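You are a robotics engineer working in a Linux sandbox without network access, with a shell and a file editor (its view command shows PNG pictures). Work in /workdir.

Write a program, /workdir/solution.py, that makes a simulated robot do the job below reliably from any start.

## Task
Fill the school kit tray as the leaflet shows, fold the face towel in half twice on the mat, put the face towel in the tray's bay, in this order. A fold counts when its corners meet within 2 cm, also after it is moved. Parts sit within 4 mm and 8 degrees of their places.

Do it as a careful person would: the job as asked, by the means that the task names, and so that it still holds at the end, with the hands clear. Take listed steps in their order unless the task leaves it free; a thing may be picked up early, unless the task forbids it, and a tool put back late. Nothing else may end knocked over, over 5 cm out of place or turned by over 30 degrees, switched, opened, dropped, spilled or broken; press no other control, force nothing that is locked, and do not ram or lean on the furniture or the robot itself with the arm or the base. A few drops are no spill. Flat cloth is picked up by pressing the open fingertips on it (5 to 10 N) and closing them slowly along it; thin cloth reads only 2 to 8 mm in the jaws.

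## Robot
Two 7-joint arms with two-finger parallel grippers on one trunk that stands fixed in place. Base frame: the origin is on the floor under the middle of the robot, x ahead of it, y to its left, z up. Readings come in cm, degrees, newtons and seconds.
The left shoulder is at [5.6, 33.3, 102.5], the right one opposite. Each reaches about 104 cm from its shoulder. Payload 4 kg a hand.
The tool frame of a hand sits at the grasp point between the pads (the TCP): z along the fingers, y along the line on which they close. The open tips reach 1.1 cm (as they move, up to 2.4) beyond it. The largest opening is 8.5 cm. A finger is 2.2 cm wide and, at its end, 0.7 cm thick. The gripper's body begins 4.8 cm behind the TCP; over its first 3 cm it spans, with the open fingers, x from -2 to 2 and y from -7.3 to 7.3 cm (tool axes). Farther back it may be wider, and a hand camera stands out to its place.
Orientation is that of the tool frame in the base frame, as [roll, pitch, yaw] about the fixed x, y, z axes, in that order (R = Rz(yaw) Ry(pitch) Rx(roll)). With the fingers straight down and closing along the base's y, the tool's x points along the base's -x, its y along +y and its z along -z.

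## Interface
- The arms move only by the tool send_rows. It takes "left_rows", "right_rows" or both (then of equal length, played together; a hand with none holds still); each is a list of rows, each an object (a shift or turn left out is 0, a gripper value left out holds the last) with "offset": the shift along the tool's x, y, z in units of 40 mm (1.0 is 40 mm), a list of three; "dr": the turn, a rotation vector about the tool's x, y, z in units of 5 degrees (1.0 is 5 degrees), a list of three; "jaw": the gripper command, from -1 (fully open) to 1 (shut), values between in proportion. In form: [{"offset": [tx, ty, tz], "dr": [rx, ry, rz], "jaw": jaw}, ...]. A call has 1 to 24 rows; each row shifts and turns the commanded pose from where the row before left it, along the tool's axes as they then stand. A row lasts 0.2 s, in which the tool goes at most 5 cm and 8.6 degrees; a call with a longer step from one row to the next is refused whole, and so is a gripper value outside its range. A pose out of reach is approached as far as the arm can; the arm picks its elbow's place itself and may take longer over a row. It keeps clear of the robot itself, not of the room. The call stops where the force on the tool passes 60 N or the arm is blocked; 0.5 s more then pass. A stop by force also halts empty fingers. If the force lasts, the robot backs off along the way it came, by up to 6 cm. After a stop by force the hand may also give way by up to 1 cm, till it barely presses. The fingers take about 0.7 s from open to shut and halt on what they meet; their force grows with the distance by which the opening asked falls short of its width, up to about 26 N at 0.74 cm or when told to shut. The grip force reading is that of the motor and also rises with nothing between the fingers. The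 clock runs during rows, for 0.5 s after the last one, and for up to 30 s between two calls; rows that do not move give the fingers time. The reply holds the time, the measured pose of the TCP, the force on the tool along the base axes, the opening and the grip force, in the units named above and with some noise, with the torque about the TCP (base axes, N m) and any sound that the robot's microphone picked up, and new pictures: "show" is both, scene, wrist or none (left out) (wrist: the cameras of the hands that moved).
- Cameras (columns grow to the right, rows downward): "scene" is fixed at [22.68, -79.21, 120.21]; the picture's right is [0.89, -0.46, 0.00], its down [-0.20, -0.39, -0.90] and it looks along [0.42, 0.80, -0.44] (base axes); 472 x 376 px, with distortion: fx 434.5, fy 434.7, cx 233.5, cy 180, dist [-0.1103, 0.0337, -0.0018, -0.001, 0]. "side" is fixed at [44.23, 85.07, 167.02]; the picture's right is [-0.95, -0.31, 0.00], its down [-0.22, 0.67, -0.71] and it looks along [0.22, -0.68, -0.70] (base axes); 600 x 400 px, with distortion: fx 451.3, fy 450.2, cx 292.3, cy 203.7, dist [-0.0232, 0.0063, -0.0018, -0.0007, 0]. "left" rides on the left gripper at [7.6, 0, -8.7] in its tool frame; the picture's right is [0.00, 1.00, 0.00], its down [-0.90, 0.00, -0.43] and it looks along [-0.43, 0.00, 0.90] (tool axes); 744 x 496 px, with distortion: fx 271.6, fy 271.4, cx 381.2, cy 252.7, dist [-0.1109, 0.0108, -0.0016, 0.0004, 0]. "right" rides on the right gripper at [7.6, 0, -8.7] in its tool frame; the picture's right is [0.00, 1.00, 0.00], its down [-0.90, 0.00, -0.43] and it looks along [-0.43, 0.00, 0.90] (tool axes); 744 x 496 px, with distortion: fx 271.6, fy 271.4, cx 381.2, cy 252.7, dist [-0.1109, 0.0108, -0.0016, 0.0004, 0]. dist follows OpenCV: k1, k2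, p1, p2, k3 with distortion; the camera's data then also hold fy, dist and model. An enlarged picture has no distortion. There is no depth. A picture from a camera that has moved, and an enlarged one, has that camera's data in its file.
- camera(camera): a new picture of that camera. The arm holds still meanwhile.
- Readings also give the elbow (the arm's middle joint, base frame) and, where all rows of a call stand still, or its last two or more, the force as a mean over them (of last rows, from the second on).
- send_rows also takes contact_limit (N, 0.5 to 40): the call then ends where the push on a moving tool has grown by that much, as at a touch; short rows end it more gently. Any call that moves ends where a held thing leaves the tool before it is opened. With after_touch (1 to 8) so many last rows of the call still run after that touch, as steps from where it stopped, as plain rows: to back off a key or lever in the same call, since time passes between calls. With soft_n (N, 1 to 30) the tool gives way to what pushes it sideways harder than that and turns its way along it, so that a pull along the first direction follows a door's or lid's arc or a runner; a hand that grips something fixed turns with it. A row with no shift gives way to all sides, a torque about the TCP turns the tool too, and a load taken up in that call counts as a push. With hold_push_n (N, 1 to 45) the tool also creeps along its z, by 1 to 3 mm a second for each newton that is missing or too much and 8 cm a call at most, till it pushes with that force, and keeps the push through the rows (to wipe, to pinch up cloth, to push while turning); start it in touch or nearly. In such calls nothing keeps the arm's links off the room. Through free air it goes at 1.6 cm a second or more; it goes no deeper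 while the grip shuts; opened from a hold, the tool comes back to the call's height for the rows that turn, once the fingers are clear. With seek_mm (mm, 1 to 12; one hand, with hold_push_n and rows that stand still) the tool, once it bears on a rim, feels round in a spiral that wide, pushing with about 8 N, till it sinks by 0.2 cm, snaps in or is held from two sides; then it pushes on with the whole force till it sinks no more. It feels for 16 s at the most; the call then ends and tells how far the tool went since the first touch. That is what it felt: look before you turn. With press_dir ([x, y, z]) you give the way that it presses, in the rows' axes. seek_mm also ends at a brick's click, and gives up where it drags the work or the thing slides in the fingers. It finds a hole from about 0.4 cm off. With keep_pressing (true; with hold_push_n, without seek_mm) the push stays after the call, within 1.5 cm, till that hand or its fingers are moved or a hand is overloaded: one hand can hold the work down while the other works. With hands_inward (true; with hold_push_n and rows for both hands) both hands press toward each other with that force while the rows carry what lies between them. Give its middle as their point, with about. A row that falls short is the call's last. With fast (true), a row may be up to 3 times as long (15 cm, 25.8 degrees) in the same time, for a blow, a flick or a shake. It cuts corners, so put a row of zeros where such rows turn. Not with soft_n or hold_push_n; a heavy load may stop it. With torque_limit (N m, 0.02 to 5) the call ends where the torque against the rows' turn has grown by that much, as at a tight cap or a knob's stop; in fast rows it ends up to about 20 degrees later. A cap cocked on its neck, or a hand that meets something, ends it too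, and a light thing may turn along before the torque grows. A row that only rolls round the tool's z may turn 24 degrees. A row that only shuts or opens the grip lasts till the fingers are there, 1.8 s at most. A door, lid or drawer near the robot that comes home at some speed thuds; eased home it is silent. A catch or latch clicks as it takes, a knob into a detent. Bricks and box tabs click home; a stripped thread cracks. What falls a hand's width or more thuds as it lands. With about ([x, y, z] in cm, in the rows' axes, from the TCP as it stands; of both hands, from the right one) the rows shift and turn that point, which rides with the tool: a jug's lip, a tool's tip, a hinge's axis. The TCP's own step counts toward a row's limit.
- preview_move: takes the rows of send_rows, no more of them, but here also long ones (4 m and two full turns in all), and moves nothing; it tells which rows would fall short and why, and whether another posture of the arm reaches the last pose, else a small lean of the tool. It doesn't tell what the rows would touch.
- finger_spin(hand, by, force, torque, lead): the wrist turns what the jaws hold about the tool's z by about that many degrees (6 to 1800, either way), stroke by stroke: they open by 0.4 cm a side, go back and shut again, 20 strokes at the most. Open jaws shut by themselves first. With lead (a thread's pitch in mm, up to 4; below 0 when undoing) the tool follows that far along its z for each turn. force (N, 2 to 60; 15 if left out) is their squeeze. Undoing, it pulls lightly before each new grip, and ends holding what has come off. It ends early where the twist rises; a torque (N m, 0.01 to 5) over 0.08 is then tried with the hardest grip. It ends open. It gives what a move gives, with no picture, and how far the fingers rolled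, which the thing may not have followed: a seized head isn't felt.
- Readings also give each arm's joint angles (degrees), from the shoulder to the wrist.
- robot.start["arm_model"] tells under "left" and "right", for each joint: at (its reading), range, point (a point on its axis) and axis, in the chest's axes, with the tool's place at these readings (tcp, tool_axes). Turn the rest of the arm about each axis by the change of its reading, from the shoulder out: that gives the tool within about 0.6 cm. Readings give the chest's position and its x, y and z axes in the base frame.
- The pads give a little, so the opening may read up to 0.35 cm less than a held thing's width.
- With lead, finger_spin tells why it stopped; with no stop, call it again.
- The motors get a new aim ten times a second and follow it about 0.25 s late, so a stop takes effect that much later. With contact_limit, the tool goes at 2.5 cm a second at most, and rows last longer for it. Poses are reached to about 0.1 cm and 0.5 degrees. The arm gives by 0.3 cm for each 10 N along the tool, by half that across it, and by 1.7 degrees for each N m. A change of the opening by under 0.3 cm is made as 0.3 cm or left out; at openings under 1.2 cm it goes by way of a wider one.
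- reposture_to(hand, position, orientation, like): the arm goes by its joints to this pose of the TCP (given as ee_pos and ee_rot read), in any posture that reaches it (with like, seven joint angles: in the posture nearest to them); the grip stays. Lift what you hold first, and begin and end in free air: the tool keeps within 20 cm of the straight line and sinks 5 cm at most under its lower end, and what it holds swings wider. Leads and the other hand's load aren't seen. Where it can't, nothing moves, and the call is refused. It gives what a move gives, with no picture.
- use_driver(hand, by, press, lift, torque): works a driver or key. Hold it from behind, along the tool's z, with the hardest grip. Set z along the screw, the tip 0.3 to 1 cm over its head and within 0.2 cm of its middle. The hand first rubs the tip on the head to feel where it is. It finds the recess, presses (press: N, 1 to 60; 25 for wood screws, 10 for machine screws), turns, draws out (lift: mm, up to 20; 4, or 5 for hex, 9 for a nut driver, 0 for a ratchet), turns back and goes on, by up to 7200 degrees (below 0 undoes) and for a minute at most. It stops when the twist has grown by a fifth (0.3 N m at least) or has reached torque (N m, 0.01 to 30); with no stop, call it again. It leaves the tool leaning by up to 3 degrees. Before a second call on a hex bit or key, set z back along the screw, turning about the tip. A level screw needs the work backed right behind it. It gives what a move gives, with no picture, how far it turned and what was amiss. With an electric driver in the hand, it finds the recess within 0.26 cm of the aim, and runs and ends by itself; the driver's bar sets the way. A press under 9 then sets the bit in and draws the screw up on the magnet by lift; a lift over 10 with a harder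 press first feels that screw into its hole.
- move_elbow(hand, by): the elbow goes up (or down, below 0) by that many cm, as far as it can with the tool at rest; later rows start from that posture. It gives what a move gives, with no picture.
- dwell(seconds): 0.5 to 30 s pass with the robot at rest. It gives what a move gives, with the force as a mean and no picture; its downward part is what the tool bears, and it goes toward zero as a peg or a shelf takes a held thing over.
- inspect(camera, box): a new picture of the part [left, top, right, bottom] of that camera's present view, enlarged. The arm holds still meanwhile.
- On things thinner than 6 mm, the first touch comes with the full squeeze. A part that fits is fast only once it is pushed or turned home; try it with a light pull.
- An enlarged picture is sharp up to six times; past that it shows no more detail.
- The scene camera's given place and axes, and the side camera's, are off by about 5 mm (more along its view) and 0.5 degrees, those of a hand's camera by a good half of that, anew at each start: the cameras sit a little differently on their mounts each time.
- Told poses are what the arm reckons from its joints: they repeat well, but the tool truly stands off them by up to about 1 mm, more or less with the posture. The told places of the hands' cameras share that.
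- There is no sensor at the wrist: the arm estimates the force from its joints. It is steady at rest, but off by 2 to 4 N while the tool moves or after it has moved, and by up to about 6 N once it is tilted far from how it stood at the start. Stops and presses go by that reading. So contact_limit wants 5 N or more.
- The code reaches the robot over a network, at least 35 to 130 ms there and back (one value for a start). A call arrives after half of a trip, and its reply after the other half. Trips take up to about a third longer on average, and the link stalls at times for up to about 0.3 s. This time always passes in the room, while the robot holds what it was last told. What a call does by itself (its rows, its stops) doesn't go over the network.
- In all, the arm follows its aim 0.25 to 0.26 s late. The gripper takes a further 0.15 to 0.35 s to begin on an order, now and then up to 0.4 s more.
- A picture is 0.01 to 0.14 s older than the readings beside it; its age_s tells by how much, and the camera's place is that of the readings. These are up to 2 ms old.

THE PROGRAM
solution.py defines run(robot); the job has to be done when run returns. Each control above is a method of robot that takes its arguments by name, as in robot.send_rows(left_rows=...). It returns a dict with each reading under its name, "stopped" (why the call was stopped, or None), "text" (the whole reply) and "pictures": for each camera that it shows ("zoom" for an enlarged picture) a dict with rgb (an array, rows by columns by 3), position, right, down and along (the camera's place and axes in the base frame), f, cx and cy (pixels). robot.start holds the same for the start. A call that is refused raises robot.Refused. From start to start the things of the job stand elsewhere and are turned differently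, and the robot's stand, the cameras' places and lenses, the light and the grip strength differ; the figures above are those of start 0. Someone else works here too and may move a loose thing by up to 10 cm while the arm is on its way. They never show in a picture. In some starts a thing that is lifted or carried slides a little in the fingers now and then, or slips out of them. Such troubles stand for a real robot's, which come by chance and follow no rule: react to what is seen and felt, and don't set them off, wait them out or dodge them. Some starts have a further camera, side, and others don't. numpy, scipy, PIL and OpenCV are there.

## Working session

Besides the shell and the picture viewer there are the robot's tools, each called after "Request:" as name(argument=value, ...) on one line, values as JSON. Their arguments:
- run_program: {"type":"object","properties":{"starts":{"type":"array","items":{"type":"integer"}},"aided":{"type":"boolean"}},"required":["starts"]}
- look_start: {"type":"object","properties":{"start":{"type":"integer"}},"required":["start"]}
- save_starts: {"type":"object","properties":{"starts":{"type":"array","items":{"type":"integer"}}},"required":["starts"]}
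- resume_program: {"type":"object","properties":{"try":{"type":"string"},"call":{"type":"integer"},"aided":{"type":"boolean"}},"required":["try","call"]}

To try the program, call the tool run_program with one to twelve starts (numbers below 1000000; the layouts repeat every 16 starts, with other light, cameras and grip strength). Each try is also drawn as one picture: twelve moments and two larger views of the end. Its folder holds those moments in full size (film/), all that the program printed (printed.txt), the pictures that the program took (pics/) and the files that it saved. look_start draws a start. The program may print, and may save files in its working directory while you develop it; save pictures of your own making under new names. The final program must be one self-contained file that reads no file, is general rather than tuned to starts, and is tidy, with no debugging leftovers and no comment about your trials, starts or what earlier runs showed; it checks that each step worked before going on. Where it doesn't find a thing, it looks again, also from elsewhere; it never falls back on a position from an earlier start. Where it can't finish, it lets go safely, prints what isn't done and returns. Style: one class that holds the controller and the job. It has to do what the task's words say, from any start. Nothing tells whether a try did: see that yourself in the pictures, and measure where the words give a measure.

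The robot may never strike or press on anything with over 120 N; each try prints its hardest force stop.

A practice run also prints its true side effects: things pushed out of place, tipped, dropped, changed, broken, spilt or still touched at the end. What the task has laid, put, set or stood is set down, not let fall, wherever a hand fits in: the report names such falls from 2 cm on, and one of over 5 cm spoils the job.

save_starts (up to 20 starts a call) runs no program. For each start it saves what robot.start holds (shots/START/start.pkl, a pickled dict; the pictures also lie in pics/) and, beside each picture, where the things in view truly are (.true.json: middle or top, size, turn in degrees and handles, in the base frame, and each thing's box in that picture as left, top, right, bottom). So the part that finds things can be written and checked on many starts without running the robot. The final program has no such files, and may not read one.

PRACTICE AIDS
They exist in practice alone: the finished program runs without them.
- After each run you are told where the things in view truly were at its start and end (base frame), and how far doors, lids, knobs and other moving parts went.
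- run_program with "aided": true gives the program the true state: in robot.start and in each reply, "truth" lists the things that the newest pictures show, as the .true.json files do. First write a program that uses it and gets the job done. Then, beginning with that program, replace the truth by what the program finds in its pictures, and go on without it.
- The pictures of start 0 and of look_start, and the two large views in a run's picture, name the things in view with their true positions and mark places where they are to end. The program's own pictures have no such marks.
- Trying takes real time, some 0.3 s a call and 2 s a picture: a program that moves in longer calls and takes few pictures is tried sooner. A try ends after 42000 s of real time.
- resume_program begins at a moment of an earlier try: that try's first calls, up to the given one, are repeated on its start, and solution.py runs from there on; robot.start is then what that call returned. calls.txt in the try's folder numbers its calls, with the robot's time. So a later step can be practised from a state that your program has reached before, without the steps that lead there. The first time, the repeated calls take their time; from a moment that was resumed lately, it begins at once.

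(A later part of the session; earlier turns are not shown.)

```bash
cd /workdir; ls; ls src; wc -l src/*.py; cat src/a_head.py
```

```text
base.py
core.py
dump.py
e1.py
geo.py
hand.py
lay.py
mont.py
mounts.pkl
pics
runs
shots
shots.py
solution.py
src
start0
t.py
t1.py
t2.py
t3.py
t4.py
t5.py
t6.py
t7.py
t8.py
t9.py
tplan.py
tv.py
tw.py
v
a_head.py
a_see.py
aid1.py
b_move.py
c_see.py
d_plan.py
dev.py
e_parts.py
x1.py
x2.py
  235 src/a_head.py
  261 src/a_see.py
   68 src/aid1.py
  152 src/b_move.py
  187 src/c_see.py
  131 src/d_plan.py
   43 src/dev.py
  213 src/e_parts.py
   24 src/x1.py
   31 src/x2.py
 1345 total
"""Fills the school kit tray, folds the face towel twice and lays it in the tray's bay.

Lengths are in cm and angles in degrees, in the robot's base frame. The frame of the tray, and of
a part that sits in it, has x from the bay toward the sockets, y to the left and z up.
"""
import contextlib
import functools
import itertools
from collections import namedtuple

import cv2
import numpy as np
from scipy import ndimage, spatial
from scipy.spatial.transform import Rotation

X, Y, UP = np.eye(3)
HANDS = ('left', 'right')
SIDE = {'left': 1, 'right': -1}
OTHER = {'left': 'right', 'right': 'left'}
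SHOULDER = {'left': np.array([6, 33, 102.5]), 'right': np.array([6, -33, 102.5])}
UPPER_ARM, FOREARM, WRIST = 42.1, 31.4, 30.95
TABLE = 73.0
CLEAR = TABLE + 17.5

TRAY_HEIGHT, BAY_FLOOR, SOCKET_FLOOR = 3.5, .4, .3
BAY = np.array([-5., 0, 0])
MAT = np.array([1, 31.5, 0])
LEAFLET = np.array([(u, v, z) for u, z in ((17.5, 0), (24, 0), (32, 25.5), (38, 25.5)) for v in (1, 61)])
TOWEL, TOWEL_THICKNESS = 30.2, .6
PULL = 11.  # how far the tray is drawn toward the robot while it is filled
SECOND_GRIP = 7.

# The share of red in each colour, and its share of blue as the imaginary part.
COLOURS = {'beige': [.375 + .27j], 'mat': [.24 + .31j, .3 + .29j], 'pink': [.43 + .3j], 'teal': [.14 + .435j, .25 + .385j],
           'white': [.338 + .315j], 'brown': [.46 + .2j], 'yellow': [.54 + .05j, .49 + .12j], 'red': [.6 + .17j, .69 + .12j],
           'green': [.24 + .2j, .3 + .17j], 'blue': [.18 + .52j, .24 + .46j], 'purple': [.37 + .41j]}
GROUND = ('beige', 'mat', 'pink', 'teal')
UNSEEN = .35

# cap: the length of the upper end that has the colour; socket and hole: the place and size of its opening in the tray.
Part = namedtuple('Part', 'name size round colour cap socket hole')
NOTEBOOK = Part('notebook', (.7, 9.4, 14.6), False, 'yellow', 10.5, (13.5, 0), (.91, 9.7))
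ERASER = Part('eraser', (1.25, 2.2, 5.6), False, 'white', 5.6, (13.21, 7.51), (1.47, 2.48))
HIGHLIGHTER = Part('highlighter', (1.6, 1.6, 9.), True, 'green', 9., (13.21, -7.41), (1.8,))
CRAYONS = Part('crayon box', (2.3, 6.1, 9.5), False, 'red', 9.5, (8., 5.61), (2.58, 6.39))
TUBE = Part('pencil tube', (3.6, 3.6, 10.), True, 'blue', 2.8, (8., -2.), (3.82,))
GLUE = Part('glue stick', (2., 2., 8.5), True, 'purple', 2.6, (8., -7.11), (2.21,))
LEAFLET_ORDER = (NOTEBOOK, ERASER, HIGHLIGHTER, CRAYONS, TUBE, GLUE)


class Pose(namedtuple('Pose', 'p R')):
    """A place and a rotation matrix; a @ b chains two poses."""

    def __matmul__(self, other):
        return Pose(self.p + self.R @ other.p, self.R @ other.R)

    def inverse(self):
        return Pose(-self.p @ self.R, self.R.T)

    def shifted(self, by):
        return Pose(self.p + by, self.R)

    def apply(self, points):
        return np.asarray(points, float) @ self.R.T + self.p

    def local(self, points):
        return (np.asarray(points, float) - self.p) @ self.R


# tool: the TCP in the part's frame; skew: by how much the jaws meet the part askew before they shut.
Grip = namedtuple('Grip', 'tool width lean skew cost')
# One hand's share of a part's way: it takes the part at `source` and brings it to `target`.
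Leg = namedtuple('Leg', 'hand grip source target')


def ending(legs, target):
    return legs[:-1] + [legs[-1]._replace(target=target)]


def turn(axis, degrees):
    return Rotation.from_rotvec(np.radians(degrees) * np.asarray(axis, float)).as_matrix()


def rz(degrees):
    return turn(UP, degrees)


def place(x=0., y=0., z=0., yaw=0.):
    return Pose(np.array([x, y, z], float), rz(yaw))


def norm(v):
    return np.linalg.norm(v, axis=-1)


def unit(v):
    return v / np.maximum(norm(v), 1e-9)[..., None]


def flat(v):
    return unit(np.asarray(v, float) * [1, 1, 0])


def at(p, z):
    return np.array([p[0], p[1], z], float)


def heading(v):
    return np.degrees(np.arctan2(v[..., 1], v[..., 0]))


def wrap(angle, period=360.):
    return (angle + period / 2) % period - period / 2


def above(value, limit, scale):
    """A cost that grows with the square of the excess over a limit."""
    return (np.maximum(value - limit, 0) / scale) ** 2


def cheapest(options):
    return min(options, key=lambda option: option[0], default=(np.inf, None))


def tool(azimuth, lean=0.):
    """Fingers down and leaning toward the azimuth, the camera on that side, the jaws closing across."""
    return rz(azimuth) @ turn(Y, -lean) @ np.diag([1., -1, -1])


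def jaw(width):
    return float(np.clip(1 - width / 4.25, -1, 1))


def tip(width):
    """How far the fingertips stand beyond the TCP at an opening."""
    return 2.4 - 5.715 * (1 - np.sqrt(1 - ((width / 2 - .52) / 5.715) ** 2))


def hand_boxes(width):
    """The hand at an opening, as boxes in the tool frame: (middles, half sizes)."""
    h, t = width / 2, tip(width)
    knuckle, elbow = h + 3.3, 6.2 + .13 * width
    finger = [(-1.1, 1.1, h, h + .7, t - 3.75, t), (-1.1, 1.1, h, h + 1.35, t - 4.2, t - .65),
              (-1.95, 1.95, h + .2, h + 1.4, t - 7, t - 3.5), (-1.35, 1.35, h, knuckle, t - 5.7, t - 4.2),
              (-1.35, 1.35, h, max(knuckle, (knuckle + elbow) / 2), t - 7.4, t - 5.7), (-1.35, 1.35, 0, elbow, -9, t - 7.4)]
    body = [(-2, 2, -4.2, 4.2, -10, -4.7), (-3.8, 3.8, -3.8, 3.8, -14, -10), (-5.5, -3.2, -1.5, 1.5, -11.9, -8.2),
            (6.4, 9.6, -1.5, 1.5, -11.4, -8.2), (3, 7, -.8, .8, -12.5, -10), (3, 7.7, -4.6, 4.6, -16.7, -13.5),
            (-4.6, 4.6, -4.6, 4.6, -36, -14)]
    boxes = np.array(finger + [(a, b, -d, -c, e, f) for a, b, c, d, e, f in finger] + body).reshape(-1, 3, 2)
    return boxes.mean(2), np.diff(boxes)[..., 0] / 2


def box_points(low, high, spacing):
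    """Points spread over the faces of a box."""
    axes = [np.linspace(a, b, int(np.ceil((b - a) / spacing)) + 1) for a, b in zip(low, high)]
    points = np.stack(np.meshgrid(*axes), -1).reshape(-1, 3)
    return points[((points == low) | (points == high)).any(1)]


@functools.lru_cache(None)
def hand_points(width, spacing):
    return np.vstack([box_points(m - s, m + s, spacing) for m, s in zip(*hand_boxes(width))])


def part_points(part, spacing=1.2):
    a, b, height = part.size
    points = box_points((-a / 2, -b / 2, 0), (a / 2, b / 2, height), spacing)
    if part.round:
        points[:, :2] *= np.minimum(1, a / 2 / np.maximum(norm(points[:, :2]), 1e-6))[:, None]
    return points


def hand_gap(hand_pose, width, points):
    """The least distance between the hand and some points; below zero where they meet."""
    local = hand_pose.local(points)
    local = local[(np.abs(local[:, :2]) < 13).all(1) & (local[:, 2] < 6)]
    if not len(local):
        return 3.
    middles, halves = hand_boxes(width)
    return min(3., (np.abs(local[:, None] - middles) - halves).max(2).min())


def wrist_offset(hand, pose):
    return pose.p - WRIST * pose.R[:, 2] - SHOULDER[hand]


def roll(hand, pose):
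    """Roughly the last joint's angle: zero with the camera on the side away from the shoulder."""
    return -heading(flat(wrist_offset(hand, pose)) @ pose.R)


def joints(hand, pose):
    """Shoulder, elbow (as high as it goes), wrist and TCP."""
    offset = wrist_offset(hand, pose)
    span, along = norm(offset), unit(offset)
    ahead = np.clip((UPPER_ARM ** 2 + span ** 2 - FOREARM ** 2) / (2 * span), 0, UPPER_ARM)
    elbow = ahead * along + np.sqrt(UPPER_ARM ** 2 - ahead ** 2) * unit(UP - along[2] * along)
    return np.array([0 * UP, elbow, offset, pose.p - SHOULDER[hand]]) + SHOULDER[hand]


def strain(hand, pose):
    """How near a pose, and the 4 cm over it, come to the arm's limits; infinite beyond them."""
    offset = wrist_offset(hand, pose)
    span = norm(offset)
    if not 28 < span < 72.4 or norm(offset + 4 * UP) > 72.9:
        return np.inf
    _, elbow, wrist, _ = joints(hand, pose)
    bend, twist = np.degrees(np.arccos(unit(wrist - elbow) @ pose.R[:, 2])), abs(roll(hand, pose))
    if bend > 110 or twist > 150:
        return np.inf
    return above(span, 66, 3) + above(-span, -36, 3) + above(bend, 90, 10) + above(twist, 80, 35)


def polyline(corners, step):
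    """Points at even steps along a broken line, from the first step to its end."""
    corners = np.array(corners, float)
    run = np.r_[0, np.cumsum(norm(np.diff(corners[:, :3], axis=0)))]
    marks = np.linspace(0, run[-1], int(run[-1] / step) + 2)[1:]
    return np.stack([np.interp(marks, run, column) for column in corners.T], 1)


def angle_between(a, b):
    return np.degrees(Rotation.from_matrix(a.R.T @ b.R).magnitude())


class Failed(Exception):
    """A step did not work."""


class Moved(Failed):
    """A part is not where it was seen."""

    def __init__(self, part):
        super().__init__('the %s is not where it was' % part.name)
        self.part = part
```

```bash
cd /workdir; cat src/a_see.py
```

```text
class Shape:
    """Upright prisms: edges to look for in pictures, and solids that hide what lies behind them."""

    def __init__(self, prisms, holes=()):
        self.solids, edges = [], []
        for outline, low, high in prisms:
            foot, top = outline + low * UP, outline + high * UP
            sides = unit(np.cross(np.roll(outline, -1, 0) - outline, UP))
            self.solids.append((np.vstack([sides, UP, -UP]), np.r_[(sides * outline).sum(1), high, -low]))
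            for i, side in enumerate(sides):
                edges += [(top[i - 1], top[i], sides[i - 1], UP, False), (foot[i - 1], foot[i], sides[i - 1], -UP, False),
                          (foot[i], top[i], sides[i - 1], side, len(sides) > 8)]
        edges += [(rim[i - 1], rim[i], UP, UP, False) for rim in holes for i in range(len(rim))]
        start, end, one, other, smooth = map(np.array, zip(*edges))
        counts = np.clip(norm(end - start) / .15, 1, 16).astype(int)
        self.along, self.one, self.other, self.smooth = (np.repeat(a, counts, 0) for a in (unit(end - start), one, other, smooth))
        self.points = np.vstack([a + np.outer((np.arange(n) + 1) / (n + 1), b - a) for a, b, n in zip(start, end, counts)])

    def hides(self, pose, eye, points, margin):
        """Which of the points this shape, grown by a margin, hides from an eye."""
        eye, rays = pose.local(eye), (points - eye) @ pose.R
        hidden = np.zeros(len(points), bool)
        for normals, levels in self.solids:
            closing = rays @ normals.T
            reach = (levels + margin - normals @ eye) / np.where(closing == 0, 1e-12, closing)
            hidden |= np.where(closing < 0, reach, 0).max(1) < np.where(closing < 0, 1, reach).min(1)
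        return hidden

    def edges(self, pose, view, others):
        """The edge points that a view shows, as indices; others are (shape, pose, margin) that may hide them."""
        eye = pose.local(view.pose.p) - self.points
        one, other = (eye * self.one).sum(1) > 0, (eye * self.other).sum(1) > 0
        shown = np.flatnonzero(np.where(self.smooth, one != other, one | other) & view.shows(pose.apply(self.points)))
        for shape, where, margin in [(self, pose, -.02)] + view.hands + others:
            shown = shown[~shape.hides(where, view.pose.p, pose.apply(self.points[shown]), margin)]
        return shown


def oblong(a, b, x=0., y=0.):
    return np.array([[-1, -1, 0], [1, -1, 0], [1, 1, 0], [-1, 1, 0]]) * [a / 2, b / 2, 0] + [x, y, 0]


def circle(diameter, x=0., y=0.):
    return np.array([rz(angle)[:, 0] for angle in range(0, 360, 9)]) * diameter / 2 + [x, y, 0]


def section(part, size, x=0., y=0.):
    return circle(size[0], x, y) if part.round else oblong(*size[:2], x, y)


@functools.lru_cache(None)
def part_shape(part):
    return Shape([(section(part, part.size), 0, part.size[2])])


@functools.lru_cache(None)
def hand_shape(width):
    return Shape([(oblong(*2 * half[:2], *middle[:2]), middle[2] - half[2], middle[2] + half[2])
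                  for middle, half in zip(*hand_boxes(width)) if middle[2] > -10 and middle[0] < 1 or middle[2] < -12])


BLOCK = Shape([(oblong(10, 20, 10), 0, TRAY_HEIGHT)],
              [section(part, part.hole, *part.socket) + TRAY_HEIGHT * UP for part in LEAFLET_ORDER])
BLOCK_TOP = place(10, 0, TRAY_HEIGHT)
WALLS = Shape([(outline, 0, TRAY_HEIGHT) for outline in (oblong(.4, 20, -14.8), oblong(20, .4, -5, 9.8), oblong(20, .4, -5, -9.8))])
STAND = Shape([(oblong(4.4, 10.6), -.3, .5), (oblong(2.4, 10.6), .5, 3)])
PAD = np.array([(1.21, -2.63, 0), (1.21, .34, 0), (1.1, .77, 0), (.78, 1.08, 0), (.35, 1.2, 0)])
OPEN_FINGERS = Shape([(np.vstack([PAD, PAD[::-1] * [-1, 1, 1]]), *ends) for ends in ((4.33, 4.86), (-4.86, -4.33))])
FINGERS_FRAME = Pose(np.zeros(3), turn(X, 90))


def stances(part):
    """The ways in which a part rests on a level."""
    on_face, on_side = Pose(part.size[0] / 2 * UP, turn(Y, 90).round()), Pose(part.size[1] / 2 * UP, turn(X, 90).round())
    return [on_face] if part is NOTEBOOK else [place(), on_face] + [on_side] * (not part.round)


def coloured_points(part, R):
    """Points that show a part's colour. White shows only on the face that is uppermost under the rotation R."""
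    half = np.array([*part.size[:2], part.cap]) / 2
    grid = np.array(list(itertools.product((-1, 0, 1), (-1, -.35, .35, 1), np.linspace(-1, 1, 5))))
    if part.round:
        grid[:, :2] /= np.maximum(norm(grid[:, :2]), 1)[:, None]
    points = grid * (.82 * half - .05)
    if part.colour == 'white':
        axis = np.abs(R[2]).argmax()
        points[:, axis] = half[axis] * np.sign(R[2, axis])
    return points + (part.size[2] - half[2]) * UP


def camera_pose(picture):
    axes = np.array([picture['right'], picture['down'], picture['along']]).T
    return Pose(np.array(picture['position'], float), Rotation.from_matrix(axes).as_matrix())


class View:
    """A picture, with the pose of its camera (x to the right, y down, z along the view) and of the hands."""

    def __init__(self, picture, pose, hands):
        self.rgb, self.pose, self.hands = picture['rgb'], pose, hands
        self.size = np.array(self.rgb.shape[1::-1])
        self.focal = np.array([picture['f'], picture.get('fy', picture['f'])])
        self.centre = np.array([picture['cx'], picture['cy']])
        self.dist = np.array(picture.get('dist', np.zeros(5)), float)

    def project(self, points):
        local = self.pose.local(points)
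        x, y = (local[..., i] / np.maximum(local[..., 2], .01) for i in range(2))
        k1, k2, p1, p2, _ = self.dist
        r2 = x * x + y * y
        gain = 1 + k1 * r2 + k2 * r2 * r2 + 2 * (p1 * y + p2 * x)
        return np.stack([x * gain + p2 * r2, y * gain + p1 * r2], -1) * self.focal + self.centre

    def rays(self, pixels):
        plain = cv2.undistortPoints(((pixels - self.centre) / self.focal)[:, None], np.eye(3), self.dist)[:, 0]
        return np.c_[plain, np.ones(len(plain))] @ self.pose.R.T

    def on_level(self, pixels, z):
        rays = self.rays(pixels)
        return self.pose.p + rays * ((z - self.pose.p[2]) / np.minimum(rays[:, 2], -.01))[:, None]

    def shows(self, points):
        pixels = self.project(points)
        return ((pixels > 4) & (pixels < self.size - 5)).all(-1)

    @staticmethod
    def read(image, pixels):
        return cv2.remap(image, pixels.astype(np.float32), None, cv2.INTER_LINEAR, borderValue=UNSEEN)

    def colours(self):
        """A mask for each colour, with the table top as the white balance."""
        image = cv2.GaussianBlur(self.rgb.astype(np.float32), (0, 0), .8) + 1
        light = image @ np.ones(3, np.float32)
        share = (image[..., 0] + 1j * image[..., 2]) / light
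        beige = COLOURS['beige'][0]
        table = share[(np.abs(share - beige) < .025) & (light > 400)]
        if len(table) > 3000:
            share += beige - complex(np.median(table.real), np.median(table.imag))
        gaps = {name: np.min([np.abs(share - known) for known in some], 0) for name, some in COLOURS.items()}
        least = np.min(list(gaps.values()), 0)
        return {name: (gap == least) & (light > {'white': 400, 'beige': 200}.get(name, 75)) for name, gap in gaps.items()}

    def match(self, colour, covered=()):
        """One where the picture has a colour, zero on the bare ground, and between where other things are."""
        ground = np.any([self.colours[name] for name in GROUND], 0)
        match = np.where(self.colours[colour], 1, np.where(ground, 0, UNSEEN)).astype(np.float32)
        for points in covered:
            cv2.fillConvexPoly(match, cv2.convexHull(np.clip(self.project(points), -2000, 3000).astype(np.int32)), UNSEEN)
        return match

    def covers(self, match, bodies):
        """How well each body, given by its points, fills a patch of its colour and leaves none round it."""
        pixels, around = self.project(bodies), circle(2)[::3, :2]
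        margin = (.5 + .05 * norm(np.ptp(bodies[0], axis=0))) * self.focal[0] / norm(bodies[:, :1] - self.pose.p)[..., None]
        ring = np.take_along_axis(pixels, (pixels @ around.T).argmax(1)[..., None], 1) + margin * around
        return self.read(match, pixels).mean(1) - .5 * (self.read(match, ring) > .7).mean(1)

    def slopes(self):
        """The gradients of the colours along the columns and the rows, in units of the picture's grain."""
        image = cv2.GaussianBlur(np.log(self.rgb.astype(np.float32) + 25), (0, 0), 1.)
        slopes = [cv2.Sobel(image, -1, *order) for order in ((1, 0), (0, 1))]
        return [slope / (np.median(norm(slopes[0])) + .01) for slope in slopes]

    def ridges(self, pixels, normals, reach):
        """Along each normal: how sure each pixel is to be the crest of an edge across it, and that crest's exact place."""
        steps = np.arange(-reach - 1, reach + 2)
        line = pixels[:, None] + steps[:, None] * normals[:, None]
        (gx, gy), (nx, ny) = (self.read(slope, line) for slope in self.slopes), normals.T[..., None, None]
        across, askew = norm(gx * nx + gy * ny), norm(gy * nx - gx * ny)[:, 1:-1]
        before, here, after = across[:, :-2], across[:, 1:-1], across[:, 2:]
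        strength = np.maximum(here - 2 * askew - 1, 0) * (here > before) * (here >= after)
        return strength / (strength + 3), steps[1:-1] + (after - before) / np.maximum(4 * here - 2 * before - 2 * after, 1e-6)


def best_shift(crests, slopes, centre, scope):
    """Searches for the step that puts most edge points on crests; slopes tell their pixels per step."""
    random, reach = np.random.default_rng(0), crests.shape[1] // 2
    steps = np.vstack([np.zeros(6), random.normal(size=(3000, 6)) * scope])
    for blur in np.geomspace(max(reach / 14, 1), 1, 6):
        soft = ndimage.grey_dilation(crests, structure=-(np.arange(-int(2 * blur), int(2 * blur) + 1)[None] / blur) ** 2 / 5)
        offsets = np.clip(np.rint(steps @ slopes.T).astype(int) + reach, 0, 2 * reach)
        scores = soft[np.arange(len(soft)), offsets].mean(1) - .004 * ((steps + centre) ** 2).sum(1)
        best = steps[np.argsort(-scores)[:80]]
        jitter = np.linalg.inv(slopes.T @ slopes / len(slopes) / (blur / 2) ** 2 + 6 * np.eye(6) / scope ** 2)
        steps = np.vstack([best, best.repeat(14, 0) + random.multivariate_normal(np.zeros(6), jitter, 80 * 14)])
    return best[0]


def fit(shape, pose, frame, spread, views, others):
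    """Moves a shape till its edges lie on those in the views.

    It shifts along and turns about the axes of `frame`, by about `spread`. Returns the pose, and the share
    of the edge points that the pictures bear out.
    """
    def moved(step):
        change = step * spread
        return frame @ Pose(change[:3], Rotation.from_rotvec(change[3:], degrees=True).as_matrix()) @ frame.inverse() @ pose

    step = np.zeros(6)
    for scope in (1., .3, 0, 0):
        now, nudged, lines, slopes = moved(step), [moved(step + .01 * axis) for axis in np.eye(6)], [], []
        for view in views:
            shown = shape.edges(now, view, others)
            points = shape.points[shown]
            pixels = view.project(now.apply(points))
            normals = unit(view.project(now.apply(points + .01 * shape.along[shown])) - pixels) @ [[0, 1], [-1, 0]]
            slopes.append(np.stack([((view.project(near.apply(points)) - pixels) * normals).sum(1) / .01 for near in nudged], 1))
            lines += [(view, pixels, normals)] if len(shown) else []
        slopes = np.vstack(slopes)
        if len(slopes) < 20:
            return pose, 0.
        reach = int(np.clip(2.5 * scope * np.percentile(norm(slopes), 90), 6, 200))
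        crests, offsets = map(np.vstack, zip(*(view.ridges(pixels, normals, reach) for view, pixels, normals in lines)))
        change = best_shift(crests, slopes, step, scope) if scope else np.zeros(6)
        for window in (2.5, 2, 1.5, 1.5):
            weights = crests / (1 + ((offsets - (slopes @ change)[:, None]) / window) ** 2) ** 2
            nearest = np.arange(len(weights)), weights.argmax(1)
            weighted = slopes.T * weights[nearest] / 16
            change = np.linalg.solve(weighted @ slopes + np.eye(6), weighted @ offsets[nearest] - step)
        step += change
    return moved(step), (weights[nearest] > .2).mean()


def spot(points, stance, views, matches, allowed):
    """The likeliest places of a coloured thing, as (match, pose): its stance, turned about the vertical and shifted."""
    random, points = np.random.default_rng(0), stance.apply(points)

    def placed(states, points):
        across = (points[..., 0] + 1j * points[..., 1]) * np.exp(1j * states[:, 2:]) + states[:, :1] + 1j * states[:, 1:2]
        return np.stack(np.broadcast_arrays(across.real, across.imag, points[..., 2]), -1)

    def scores(states):
        return np.mean([view.covers(match, placed(states, points)) for view, match in zip(views, matches)], 0)

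    seeds = [np.zeros((0, 3))]
    for view, match in zip(views, matches):
        blobs = ndimage.label(match == 1)[0]
        if blobs.any():
            odds = np.bincount(blobs.ravel())[blobs[blobs > 0]] ** -.5
            pixels = random.choice(np.argwhere(blobs)[:, ::-1], 6000, p=odds / odds.sum())
            anchors, states = random.choice(points, 6000), np.c_[np.zeros((6000, 2)), random.uniform(-np.pi, np.pi, 6000)]
            states[:, :2] = (view.on_level(pixels, anchors[:, 2]) - placed(states, anchors[:, None])[:, 0])[:, :2]
            seeds.append(states[allowed(np.c_[states[:, :2], np.full(6000, TABLE)])][:2000])
    states, found = np.vstack(seeds), []
    if not len(states):
        return found
    states = states[np.argsort(-scores(states))[:100]]
    for jitter in (1, .7, .5, .3, .2, .1):
        tries = states[:, None] + np.vstack([np.zeros(3), random.normal(size=(15, 3))]) * [jitter, jitter, 2 * jitter / norm(points[:, :2]).max()]
        marks = scores(tries.reshape(-1, 3)).reshape(-1, 16)
        states, marks = tries[np.arange(len(tries)), marks.argmax(1)], marks.max(1)
    middles = placed(states, points).mean(1)
    while len(found) < 4 and marks.max() > .4:
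        x, y, yaw = states[marks.argmax()]
        found.append((marks.max(), place(x, y, 0, np.degrees(yaw)) @ stance))
        marks[(norm(middles - middles[marks.argmax()]) < 1.5) & (np.abs(np.cos(states[:, 2] - yaw)) > .9)] = 0
    return found
```

```bash
cd /workdir; cat src/b_move.py src/c_see.py
```

```text
class KitPacker:
    """The controller of both arms, and the job."""

    def __init__(self, robot):
        self.robot = robot
        self.state = dict(robot.start)
        self.aim = {hand: self.pose(hand) for hand in HANDS}
        self.mount = {hand: self.pose(hand).inverse() @ camera_pose(robot.start['pictures'][hand]) for hand in HANDS}
        self.bench = self.tray = self.stand = None
        self.places, self.seated, self.held = {}, [], {}

    # ------------------------------------------------------------------ moving

    def call(self, control, **arguments):
        reply = getattr(self.robot, control)(**arguments)
        self.state.update(reply)
        for hand in HANDS:
            if hand + '_rows' in arguments or arguments.get('hand') == hand:
                self.aim[hand] = self.pose(hand)
        if 'left the tool' in (reply.get('stopped') or ''):
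            raise Failed('something slipped out of the fingers')
        return reply

    def pose(self, hand):
        return Pose(np.array(self.state[hand + '_ee_pos'], float),
                    Rotation.from_euler('xyz', self.state[hand + '_ee_rot'], degrees=True).as_matrix())

    def width(self, hand):
        return self.state[hand + '_grip_width']

    @staticmethod
    def line(hand, start, end, step=4.6, turning=7.5):
        """Poses from start to end, a row apart; the tool rolls the way that keeps its last joint in range."""
        axis = np.cross(start.R[:, 2], end.R[:, 2])
        swing = np.degrees(np.arctan2(norm(axis), start.R[:, 2] @ end.R[:, 2]))
        wanted = roll(hand, end) - roll(hand, start)
        twist = wanted + wrap(heading(end.R[:, 0] @ turn(unit(axis), swing) @ start.R) - wanted)
        count = int(max(norm(end.p - start.p) / step, np.hypot(swing, twist) / turning)) + 1
        return [Pose(start.p + t * (end.p - start.p), turn(unit(axis), swing * t) @ start.R @ rz(twist * t))
                for t in np.arange(1, count + 1) / count]

    def rows(self, hand, path):
        rows, last = [], self.aim[hand]
        for pose in path:
            change = last.inverse() @ pose
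            vector = Rotation.from_matrix(change.R).as_rotvec(degrees=True)
            count = int(max(norm(change.p) / 4.95, norm(vector) / 8.5)) + 1
            for i in range(count):
                offset = Rotation.from_rotvec(-vector * i / count, degrees=True).apply(change.p / count)
                rows.append({'offset': (offset / 4).tolist(), 'dr': (vector / count / 5).tolist()})
            last = pose
        return rows

    def follow(self, paths, width=None, **options):
        """Plays paths of one or both hands together; tells whether they ran to their end."""
        rows = {hand: self.rows(hand, path) for hand, path in paths.items()}
        count = max(map(len, rows.values()))
        for some in rows.values():
            some += [{} for _ in range(count - len(some))]
            if width is not None:
                some[0]['jaw'] = jaw(width)
        for i in range(0, count, 24):
            reply = self.call('send_rows', **{hand + '_rows': some[i:i + 24] for hand, some in rows.items()}, **options)
            if reply['stopped'] or 'out of reach' in reply['text']:
                return False
        for hand, path in paths.items():  # friction stops the arm a little short of its aim
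            self.aim[hand] = self.pose(hand).shifted(.6 * np.clip(path[-1].p - self.pose(hand).p, -.15, .15))
        return True

    def move(self, goals, step=4.6, **options):
        return self.follow({hand: self.line(hand, self.pose(hand), goal, step) for hand, goal in goals.items()}, **options)

    def rise(self, hand, by, step=1.2):
        self.move({hand: self.pose(hand).shifted(by * UP)}, step)

    def grip(self, hand, width):
        self.call('send_rows', **{hand + '_rows': [{'jaw': jaw(width)}]})

    def bulk(self, hand, spacing):
        """Points of a hand and what it holds, in the tool frame."""
        points = hand_points(self.width(hand), 2 * spacing)
        if hand not in self.held:
            return points
        part, grip = self.held[hand]
        return np.vstack([points, grip.tool.local(part_points(part, spacing))])

    def raised(self, hand, pose, level):
        return pose.shifted(max(0., level - pose.apply(self.bulk(hand, 50.))[:, 2].min()) * UP)

    def within_reach(self, hand, pose):
        """Leans a pose about its lowest point till the arm reaches it."""
        bulk = self.bulk(hand, 50.)
        for _ in range(40):
            offset = wrist_offset(hand, pose)
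            if norm(offset) < 72.6:
                break
            pivot = min(pose.apply(bulk), key=lambda point: point[2])
            lean = turn(unit(np.cross(offset, offset + SHOULDER[hand] - pivot)), 1.)
            pose = Pose(pivot + lean @ (pose.p - pivot), lean @ pose.R)
        return pose

    def lifts(self, hand, path):
        """How far each pose of a path has to rise: an empty hand passes over everything, a load as low as is safe."""
        if hand not in self.held:
            bulk = self.bulk(hand, 50.)
            return np.array([max(0., CLEAR - pose.apply(bulk)[:, 2].min()) for pose in path])
        tops = np.vstack([points for points, _ in self.obstacles(self.tray, self.places, None)[1:]])
        tree, bulk, lifts = spatial.cKDTree(tops[:, :2]), self.bulk(hand, 1.5), []
        for pose in path:
            points = pose.apply(bulk)
            margin = min(4., 1.3 + .2 * min(norm((pose.p - end.p)[:2]) for end in (path[0], path[-1])))
            pairs = spatial.cKDTree(points[:, :2]).sparse_distance_matrix(tree, margin, output_type='ndarray')
            lifts.append(np.r_[0, TABLE + 3.5 - points[:, 2], tops[pairs['j'], 2] + 2 - points[pairs['i'], 2]].max())
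        return ndimage.maximum_filter1d(lifts, 5)

    def route(self, hand, goal):
        """A path straight up, across above what is on the bench, and straight down to the goal."""
        start = self.pose(hand)
        level = [start] + self.line(hand, start, goal, 1.5 if hand in self.held else 2.3, 3.75)
        across = [pose.shifted(lift * UP) for pose, lift in zip(level, self.lifts(hand, level))]
        path = self.line(hand, start, across[0], 3.) + across[::2] + across[-1:] * 2 + self.line(hand, across[-1], goal, 3.)
        return [self.within_reach(hand, pose) for pose in path[:-1]] + [goal]

    def travel(self, hand, goal, width=None):
        """Takes a hand to a pose over the top of everything, in another posture of the arm if need be."""
        if self.follow({hand: self.route(hand, goal)}, width=width):
            return
        self.move({hand: self.within_reach(hand, self.raised(hand, self.pose(hand), CLEAR + 5))})
        self.reposture(hand, self.within_reach(hand, self.raised(hand, goal, CLEAR + 5)))
        if not self.follow({hand: self.route(hand, goal)}, width=width):
            raise Failed('the %s arm cannot get there' % hand)

    def reposture(self, hand, pose):
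        """Goes by the joints to a pose, with the elbow up and the wrist unwound."""
        like = [-SIDE[hand] * heading(wrist_offset(hand, pose)), 45, 0, 70, 0, 45, SIDE[hand] * roll(hand, pose)]
        with contextlib.suppress(self.robot.Refused):
            self.call('reposture_to', hand=hand, position=pose.p.tolist(), like=[float(angle) for angle in like],
                      orientation=Rotation.from_matrix(pose.R).as_euler('xyz', degrees=True).tolist())

    def elbow_up(self, hand):
        gain = joints(hand, self.pose(hand))[1, 2] - self.state[hand + '_elbow'][2]
        if gain > 5:
            with contextlib.suppress(self.robot.Refused):
                self.call('move_elbow', hand=hand, by=float(gain - .5))

    def park(self, hand):
        rest = Pose(np.array([43, 52 * SIDE[hand], 100.]), tool(0, 10))
        if norm(self.pose(hand).p - rest.p) > 2:
            self.travel(hand, rest)
            self.elbow_up(hand)

    # ------------------------------------------------------------------ seeing

    def view(self, hand, pose, picture=None):
        """What a hand's camera shows from a pose of that hand."""
        poses = {hand: pose, OTHER[hand]: self.pose(OTHER[hand])}
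        hands = [(hand_shape(round(self.width(each), 1)), poses[each], .03) for each in HANDS]
        return View(picture or self.robot.start['pictures'][hand], pose @ self.mount[hand], hands)

    def look(self, hand, points=None):
        """A picture from a hand's camera at rest: all of its view, or enlarged round some points."""
        self.call('dwell', seconds=.5)
        pose = self.pose(hand)
        if points is None:
            return self.view(hand, pose, self.call('camera', camera=hand)['pictures'][hand])
        wide = self.view(hand, pose)
        pixels = np.clip(wide.project(points), 0, wide.size)
        half = wide.size / 2 * np.clip(((np.ptp(pixels, axis=0) + 24) / wide.size).max(), .17, .9)
        middle = np.clip((pixels.min(0) + pixels.max(0)) / 2, half, wide.size - half)
        box = np.r_[middle - half, middle + half].astype(int).tolist()
        return self.view(hand, pose, self.call('inspect', camera=hand, box=box)['pictures']['zoom'])

    def calibrate(self, hand):
        """Finds how a camera sits on its hand, from the open fingers against the towel."""
        for u in (-2, 4, -8):
            over = self.bench.apply([u, MAT[1], 24])
            self.travel(hand, self.within_reach(hand, Pose(over, tool(heading(over - SHOULDER[hand]), 33))), width=8.5)
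            view = self.look(hand, (self.pose(hand) @ FINGERS_FRAME).apply(OPEN_FINGERS.points))
            view.hands, fingers = [], self.pose(hand) @ FINGERS_FRAME
            seen, support = fit(OPEN_FINGERS, fingers, view.pose, (.25, .25, .5, .1, .1, .3), [view], [])
            if support > .55:
                self.mount[hand] = FINGERS_FRAME @ seen.inverse() @ view.pose
                return
        raise Failed('the %s camera does not see its fingers' % hand)

    def in_sight(self, without):
        """The things that may hide a part, or the tray, as (shape, pose, margin)."""
        things = [(part_shape(part), pose, .15) for part, pose in self.places.items() if part is not without]
        things += [(part_shape(part), self.pose(hand) @ grip.tool.inverse(), .3)
                   for hand, (part, grip) in self.held.items() if part is not without]
        things += [(STAND, self.stand, .15)] if self.stand else []
        return things + ([(BLOCK, self.tray, .05), (WALLS, self.tray, .1)] if without else [])

    def fit_tray(self, guess, view, spread=(.4, .4, .15, .2, .2, 1.5)):
        return fit(BLOCK, guess, guess @ BLOCK_TOP, spread, [view], self.in_sight(None))

    def set_tray(self, pose):
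        top = pose @ BLOCK_TOP
        self.tray = place(*top.p[:2], TABLE + TRAY_HEIGHT, heading(top.R[:, 0])) @ BLOCK_TOP.inverse()
        self.places.update({part: self.seat(part) for part in self.seated})

    def locate_tray(self, views):
        """Searches pictures for the tray; tells whether it is in one."""
        points = box_points((-14.8, -9.8, .2), (14.8, 9.8, 3.3), 5.)
        guesses = spot(points, place(z=TABLE), views, [view.match('teal') for view in views], lambda p: p[:, 0] > 20)
        fits = [self.fit_tray(guess @ place(yaw=yaw), view, (.8, .8, .3, .2, .2, 3))
                for _, guess in guesses[:2] for yaw in (0, 180) for view in views if view.shows(guess.p)]
        pose, support = max(fits, key=lambda found: found[1], default=(None, 0))
        if support > .5:
            self.set_tray(pose)
        return support > .5

    def measure_tray(self, hand):
        """Brings the tray's pose up to date from where a hand stands."""
        for _ in range(2):
            pose, support = self.fit_tray(self.tray, self.look(hand, self.tray.apply(BLOCK.points)))
            if support > .55:
                return self.set_tray(pose)
            self.locate_tray([self.look(hand)])
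        raise Failed('the tray is not to be seen')

    def ground(self, point):
        """The height on which a thing would lie at a point."""
        u, v, _ = self.tray.local(point)
        if abs(u) < 15 and abs(v) < 10:
            return TABLE + (TRAY_HEIGHT if u > 5 else BAY_FLOOR)
        return TABLE + TOWEL_THICKNESS * (np.abs(self.bench.local(point) - MAT)[:2].max() < TOWEL / 2)

    def on_table(self, points):
        u, v, _ = self.bench.local(points).T
        return (u > -27) & (v > -15) & (v < 103) & (u < np.where((v > 1) & (v < 61), 19, 43))

    def fit_part(self, part, guess, views, spread):
        """Fits a part that stands or lies; the notebook stands in its stand."""
        others = self.in_sight(part) + [(STAND, guess, .3)] * int(part is NOTEBOOK and guess.R[2, 2] > .9)
        return fit(part_shape(part), guess, Pose(guess.apply(part.size[2] / 2 * UP), np.eye(3)), spread, views, others)

    def locate(self, part, views, stances):
        """Searches pictures for a part in some stances; returns (how sure, pose)."""
        covered = [self.bench.apply(LEAFLET)]
        covered += [pose.apply(part_points(other, 50.) * 1.05) for other, pose in self.places.items() if other is not part]
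        matches = [view.match(part.colour, covered if part.colour == 'white' else []) for view in views]

        def tried(guess):
            pose, support = self.fit_part(part, guess, views, (.5, .5, .15, .5, .5, 10))
            body = pose.apply(coloured_points(part, pose.R))[None]
            cover = [view.covers(match, body)[0] for view, match in zip(views, matches)]
            return support * min(1, max(cover) / .7) * np.clip(min(cover) / .25, 0, 1), pose

        found = [(0., None)]
        for stance in stances:
            points = coloured_points(part, stance.R)
            for _, guess in spot(points, stance.shifted((TABLE + .3) * UP), views, matches, self.on_table):
                middle = guess.apply(points.mean(0))
                guess = guess.shifted(0 if part is NOTEBOOK and stance.R[2, 2] else (self.ground(middle) - TABLE - .3) * UP)
                found.append(tried(guess))
                if part.cap < part.size[2] and not stance.R[2, 2]:
                    found.append(tried(place(*middle[:2], 0, 180) @ guess.shifted(-at(middle, 0))))
        best = max(found, key=lambda option: option[0])
        return max(best, tried(best[1]), key=lambda option: option[0]) if best[0] else best

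    def survey(self, parts, near, stances):
        """Looks for parts from above, first near a point and then farther off, till all are found."""
        spots = [self.bench @ Pose(np.array([u, v, 25.]), tool(0, 32))
                 for u, v in ((-16, -5), (-5, 8), (-16, 24), (-5, 40), (-16, 56), (-5, 76), (-16, 86), (4, 66))]
        views = []
        for part in parts:
            self.places.pop(part, None)
        for pose in sorted(spots, key=lambda pose: norm((pose.p + 9 * self.bench.R[:, 0] - near)[:2])):
            hand = min((hand for hand in HANDS if hand not in self.held), key=lambda hand: norm(wrist_offset(hand, pose)))
            self.park(OTHER[hand])
            self.travel(hand, self.within_reach(hand, pose), width=8.5)
            views.append(self.look(hand))
            for part in [part for part in parts if part not in self.places and len(views) > 1]:
                sure, where = self.locate(part, views[-3:], stances(part))
                if sure > .52:
                    self.places[part] = where
            if all(part in self.places for part in parts):
                return
        raise Failed('not found: ' + ', '.join(part.name for part in parts if part not in self.places))

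    def find_loose_parts(self, parts):
        """Finds parts that stand on the bench; the notebook's cover faces the robot."""
        self.stand = None if NOTEBOOK in parts else self.stand
        self.survey(sorted(parts, key=lambda part: part is ERASER), self.bench.apply([0, 65, 0]), lambda part: [place()])
        if NOTEBOOK in parts:
            self.stand = self.places[NOTEBOOK] = max((self.places[NOTEBOOK] @ place(yaw=yaw) for yaw in (0, 180)),
                                                     key=lambda pose: pose.R[:, 0] @ self.bench.R[:, 0])

    def watch(self, hand):
        """Takes the idle hand to where its camera sees, from the side, what the other hand holds."""
        worker = self.pose(OTHER[hand])
        part, grip = self.held[OTHER[hand]]
        where = worker @ grip.tool.inverse()
        arm = joints(OTHER[hand], worker)
        arm[1] = self.state[OTHER[hand] + '_elbow']
        arm, options = polyline(arm, 5.), []
        furniture = np.vstack([points for points, _ in self.obstacles(self.tray, {}, None)[:2]])
        for azimuth, distance, aside, lean in itertools.product(range(-135, 136, 15), (32, 42, 54, 68), (-35, 0, 35), (35, 55)):
            along = rz(azimuth)[:, 0]
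            pose = Pose(at(where.p - distance * along, CLEAR + 3), tool(azimuth + aside, lean))
            cost = strain(hand, pose) + 8 * (1 - abs(along @ worker.R[:, 1])) + distance / 10
            if cost < np.inf and self.view(hand, pose).shows(where.apply([[0, 0, -5], [0, 0, 7]])).all():
                own = polyline(joints(hand, pose), 5.)
                cost += above(-norm(own[:, None] - arm).min(), -26, 3) + above(-norm(own[:, None] - furniture).min(), -16, 2)
                options.append((cost + above(-own[6:, 0].min(), -25, 3), pose))
        shape, best = part_shape(part), []
        for cost, pose in sorted(options, key=lambda option: option[0])[:25]:
            shown = shape.points[shape.edges(where, self.view(hand, pose), self.in_sight(part))]
            best.append((cost + 10 / (1 + (shown[:, 2] < .1).sum() / 3), pose))
        if best:
            self.travel(hand, cheapest(best)[1], width=8.5)

    def measure_held(self, hand, at_tray):
        """Measures how a part sits in the fingers; at the tray, returns the tray's pose as that hand sees it."""
        part, grip = self.held[hand]
        if self.width(hand) < grip.width - .5:
            raise Failed('the %s is no longer in the fingers' % part.name)
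        points = (self.pose(hand) @ grip.tool.inverse()).apply(part_points(part, 50.))
        points = np.vstack([points, self.tray.apply(BLOCK.points)]) if at_tray else np.vstack([points - 2 * UP, points])
        own, side = self.look(hand, points), self.look(OTHER[hand], points)
        tray = None
        if at_tray:
            tray, support = self.fit_tray(self.tray, own)
            if support < .45:
                raise Failed('the tray is not where it was')
            self.set_tray(tray)
            seen, support = fit(BLOCK, tray, side.pose, (.1, .1, .1, .25, .25, .25), [side], self.in_sight(None))
            side.pose = tray @ seen.inverse() @ side.pose if support > .35 else side.pose
        pose = self.pose(hand)
        for doubt in (1, 3):
            where, support = fit(part_shape(part), pose @ grip.tool.inverse(), pose.shifted(pose.R[:, 2]),
                                 (.35 * doubt, .07, .35 * doubt, .5, 4 * doubt, .5), [own, side], self.in_sight(part))
            if support > .5:
                self.held[hand] = part, grip._replace(tool=where.inverse() @ pose)
                return tray
        raise Failed('the %s does not sit in the fingers as it should' % part.name)
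```

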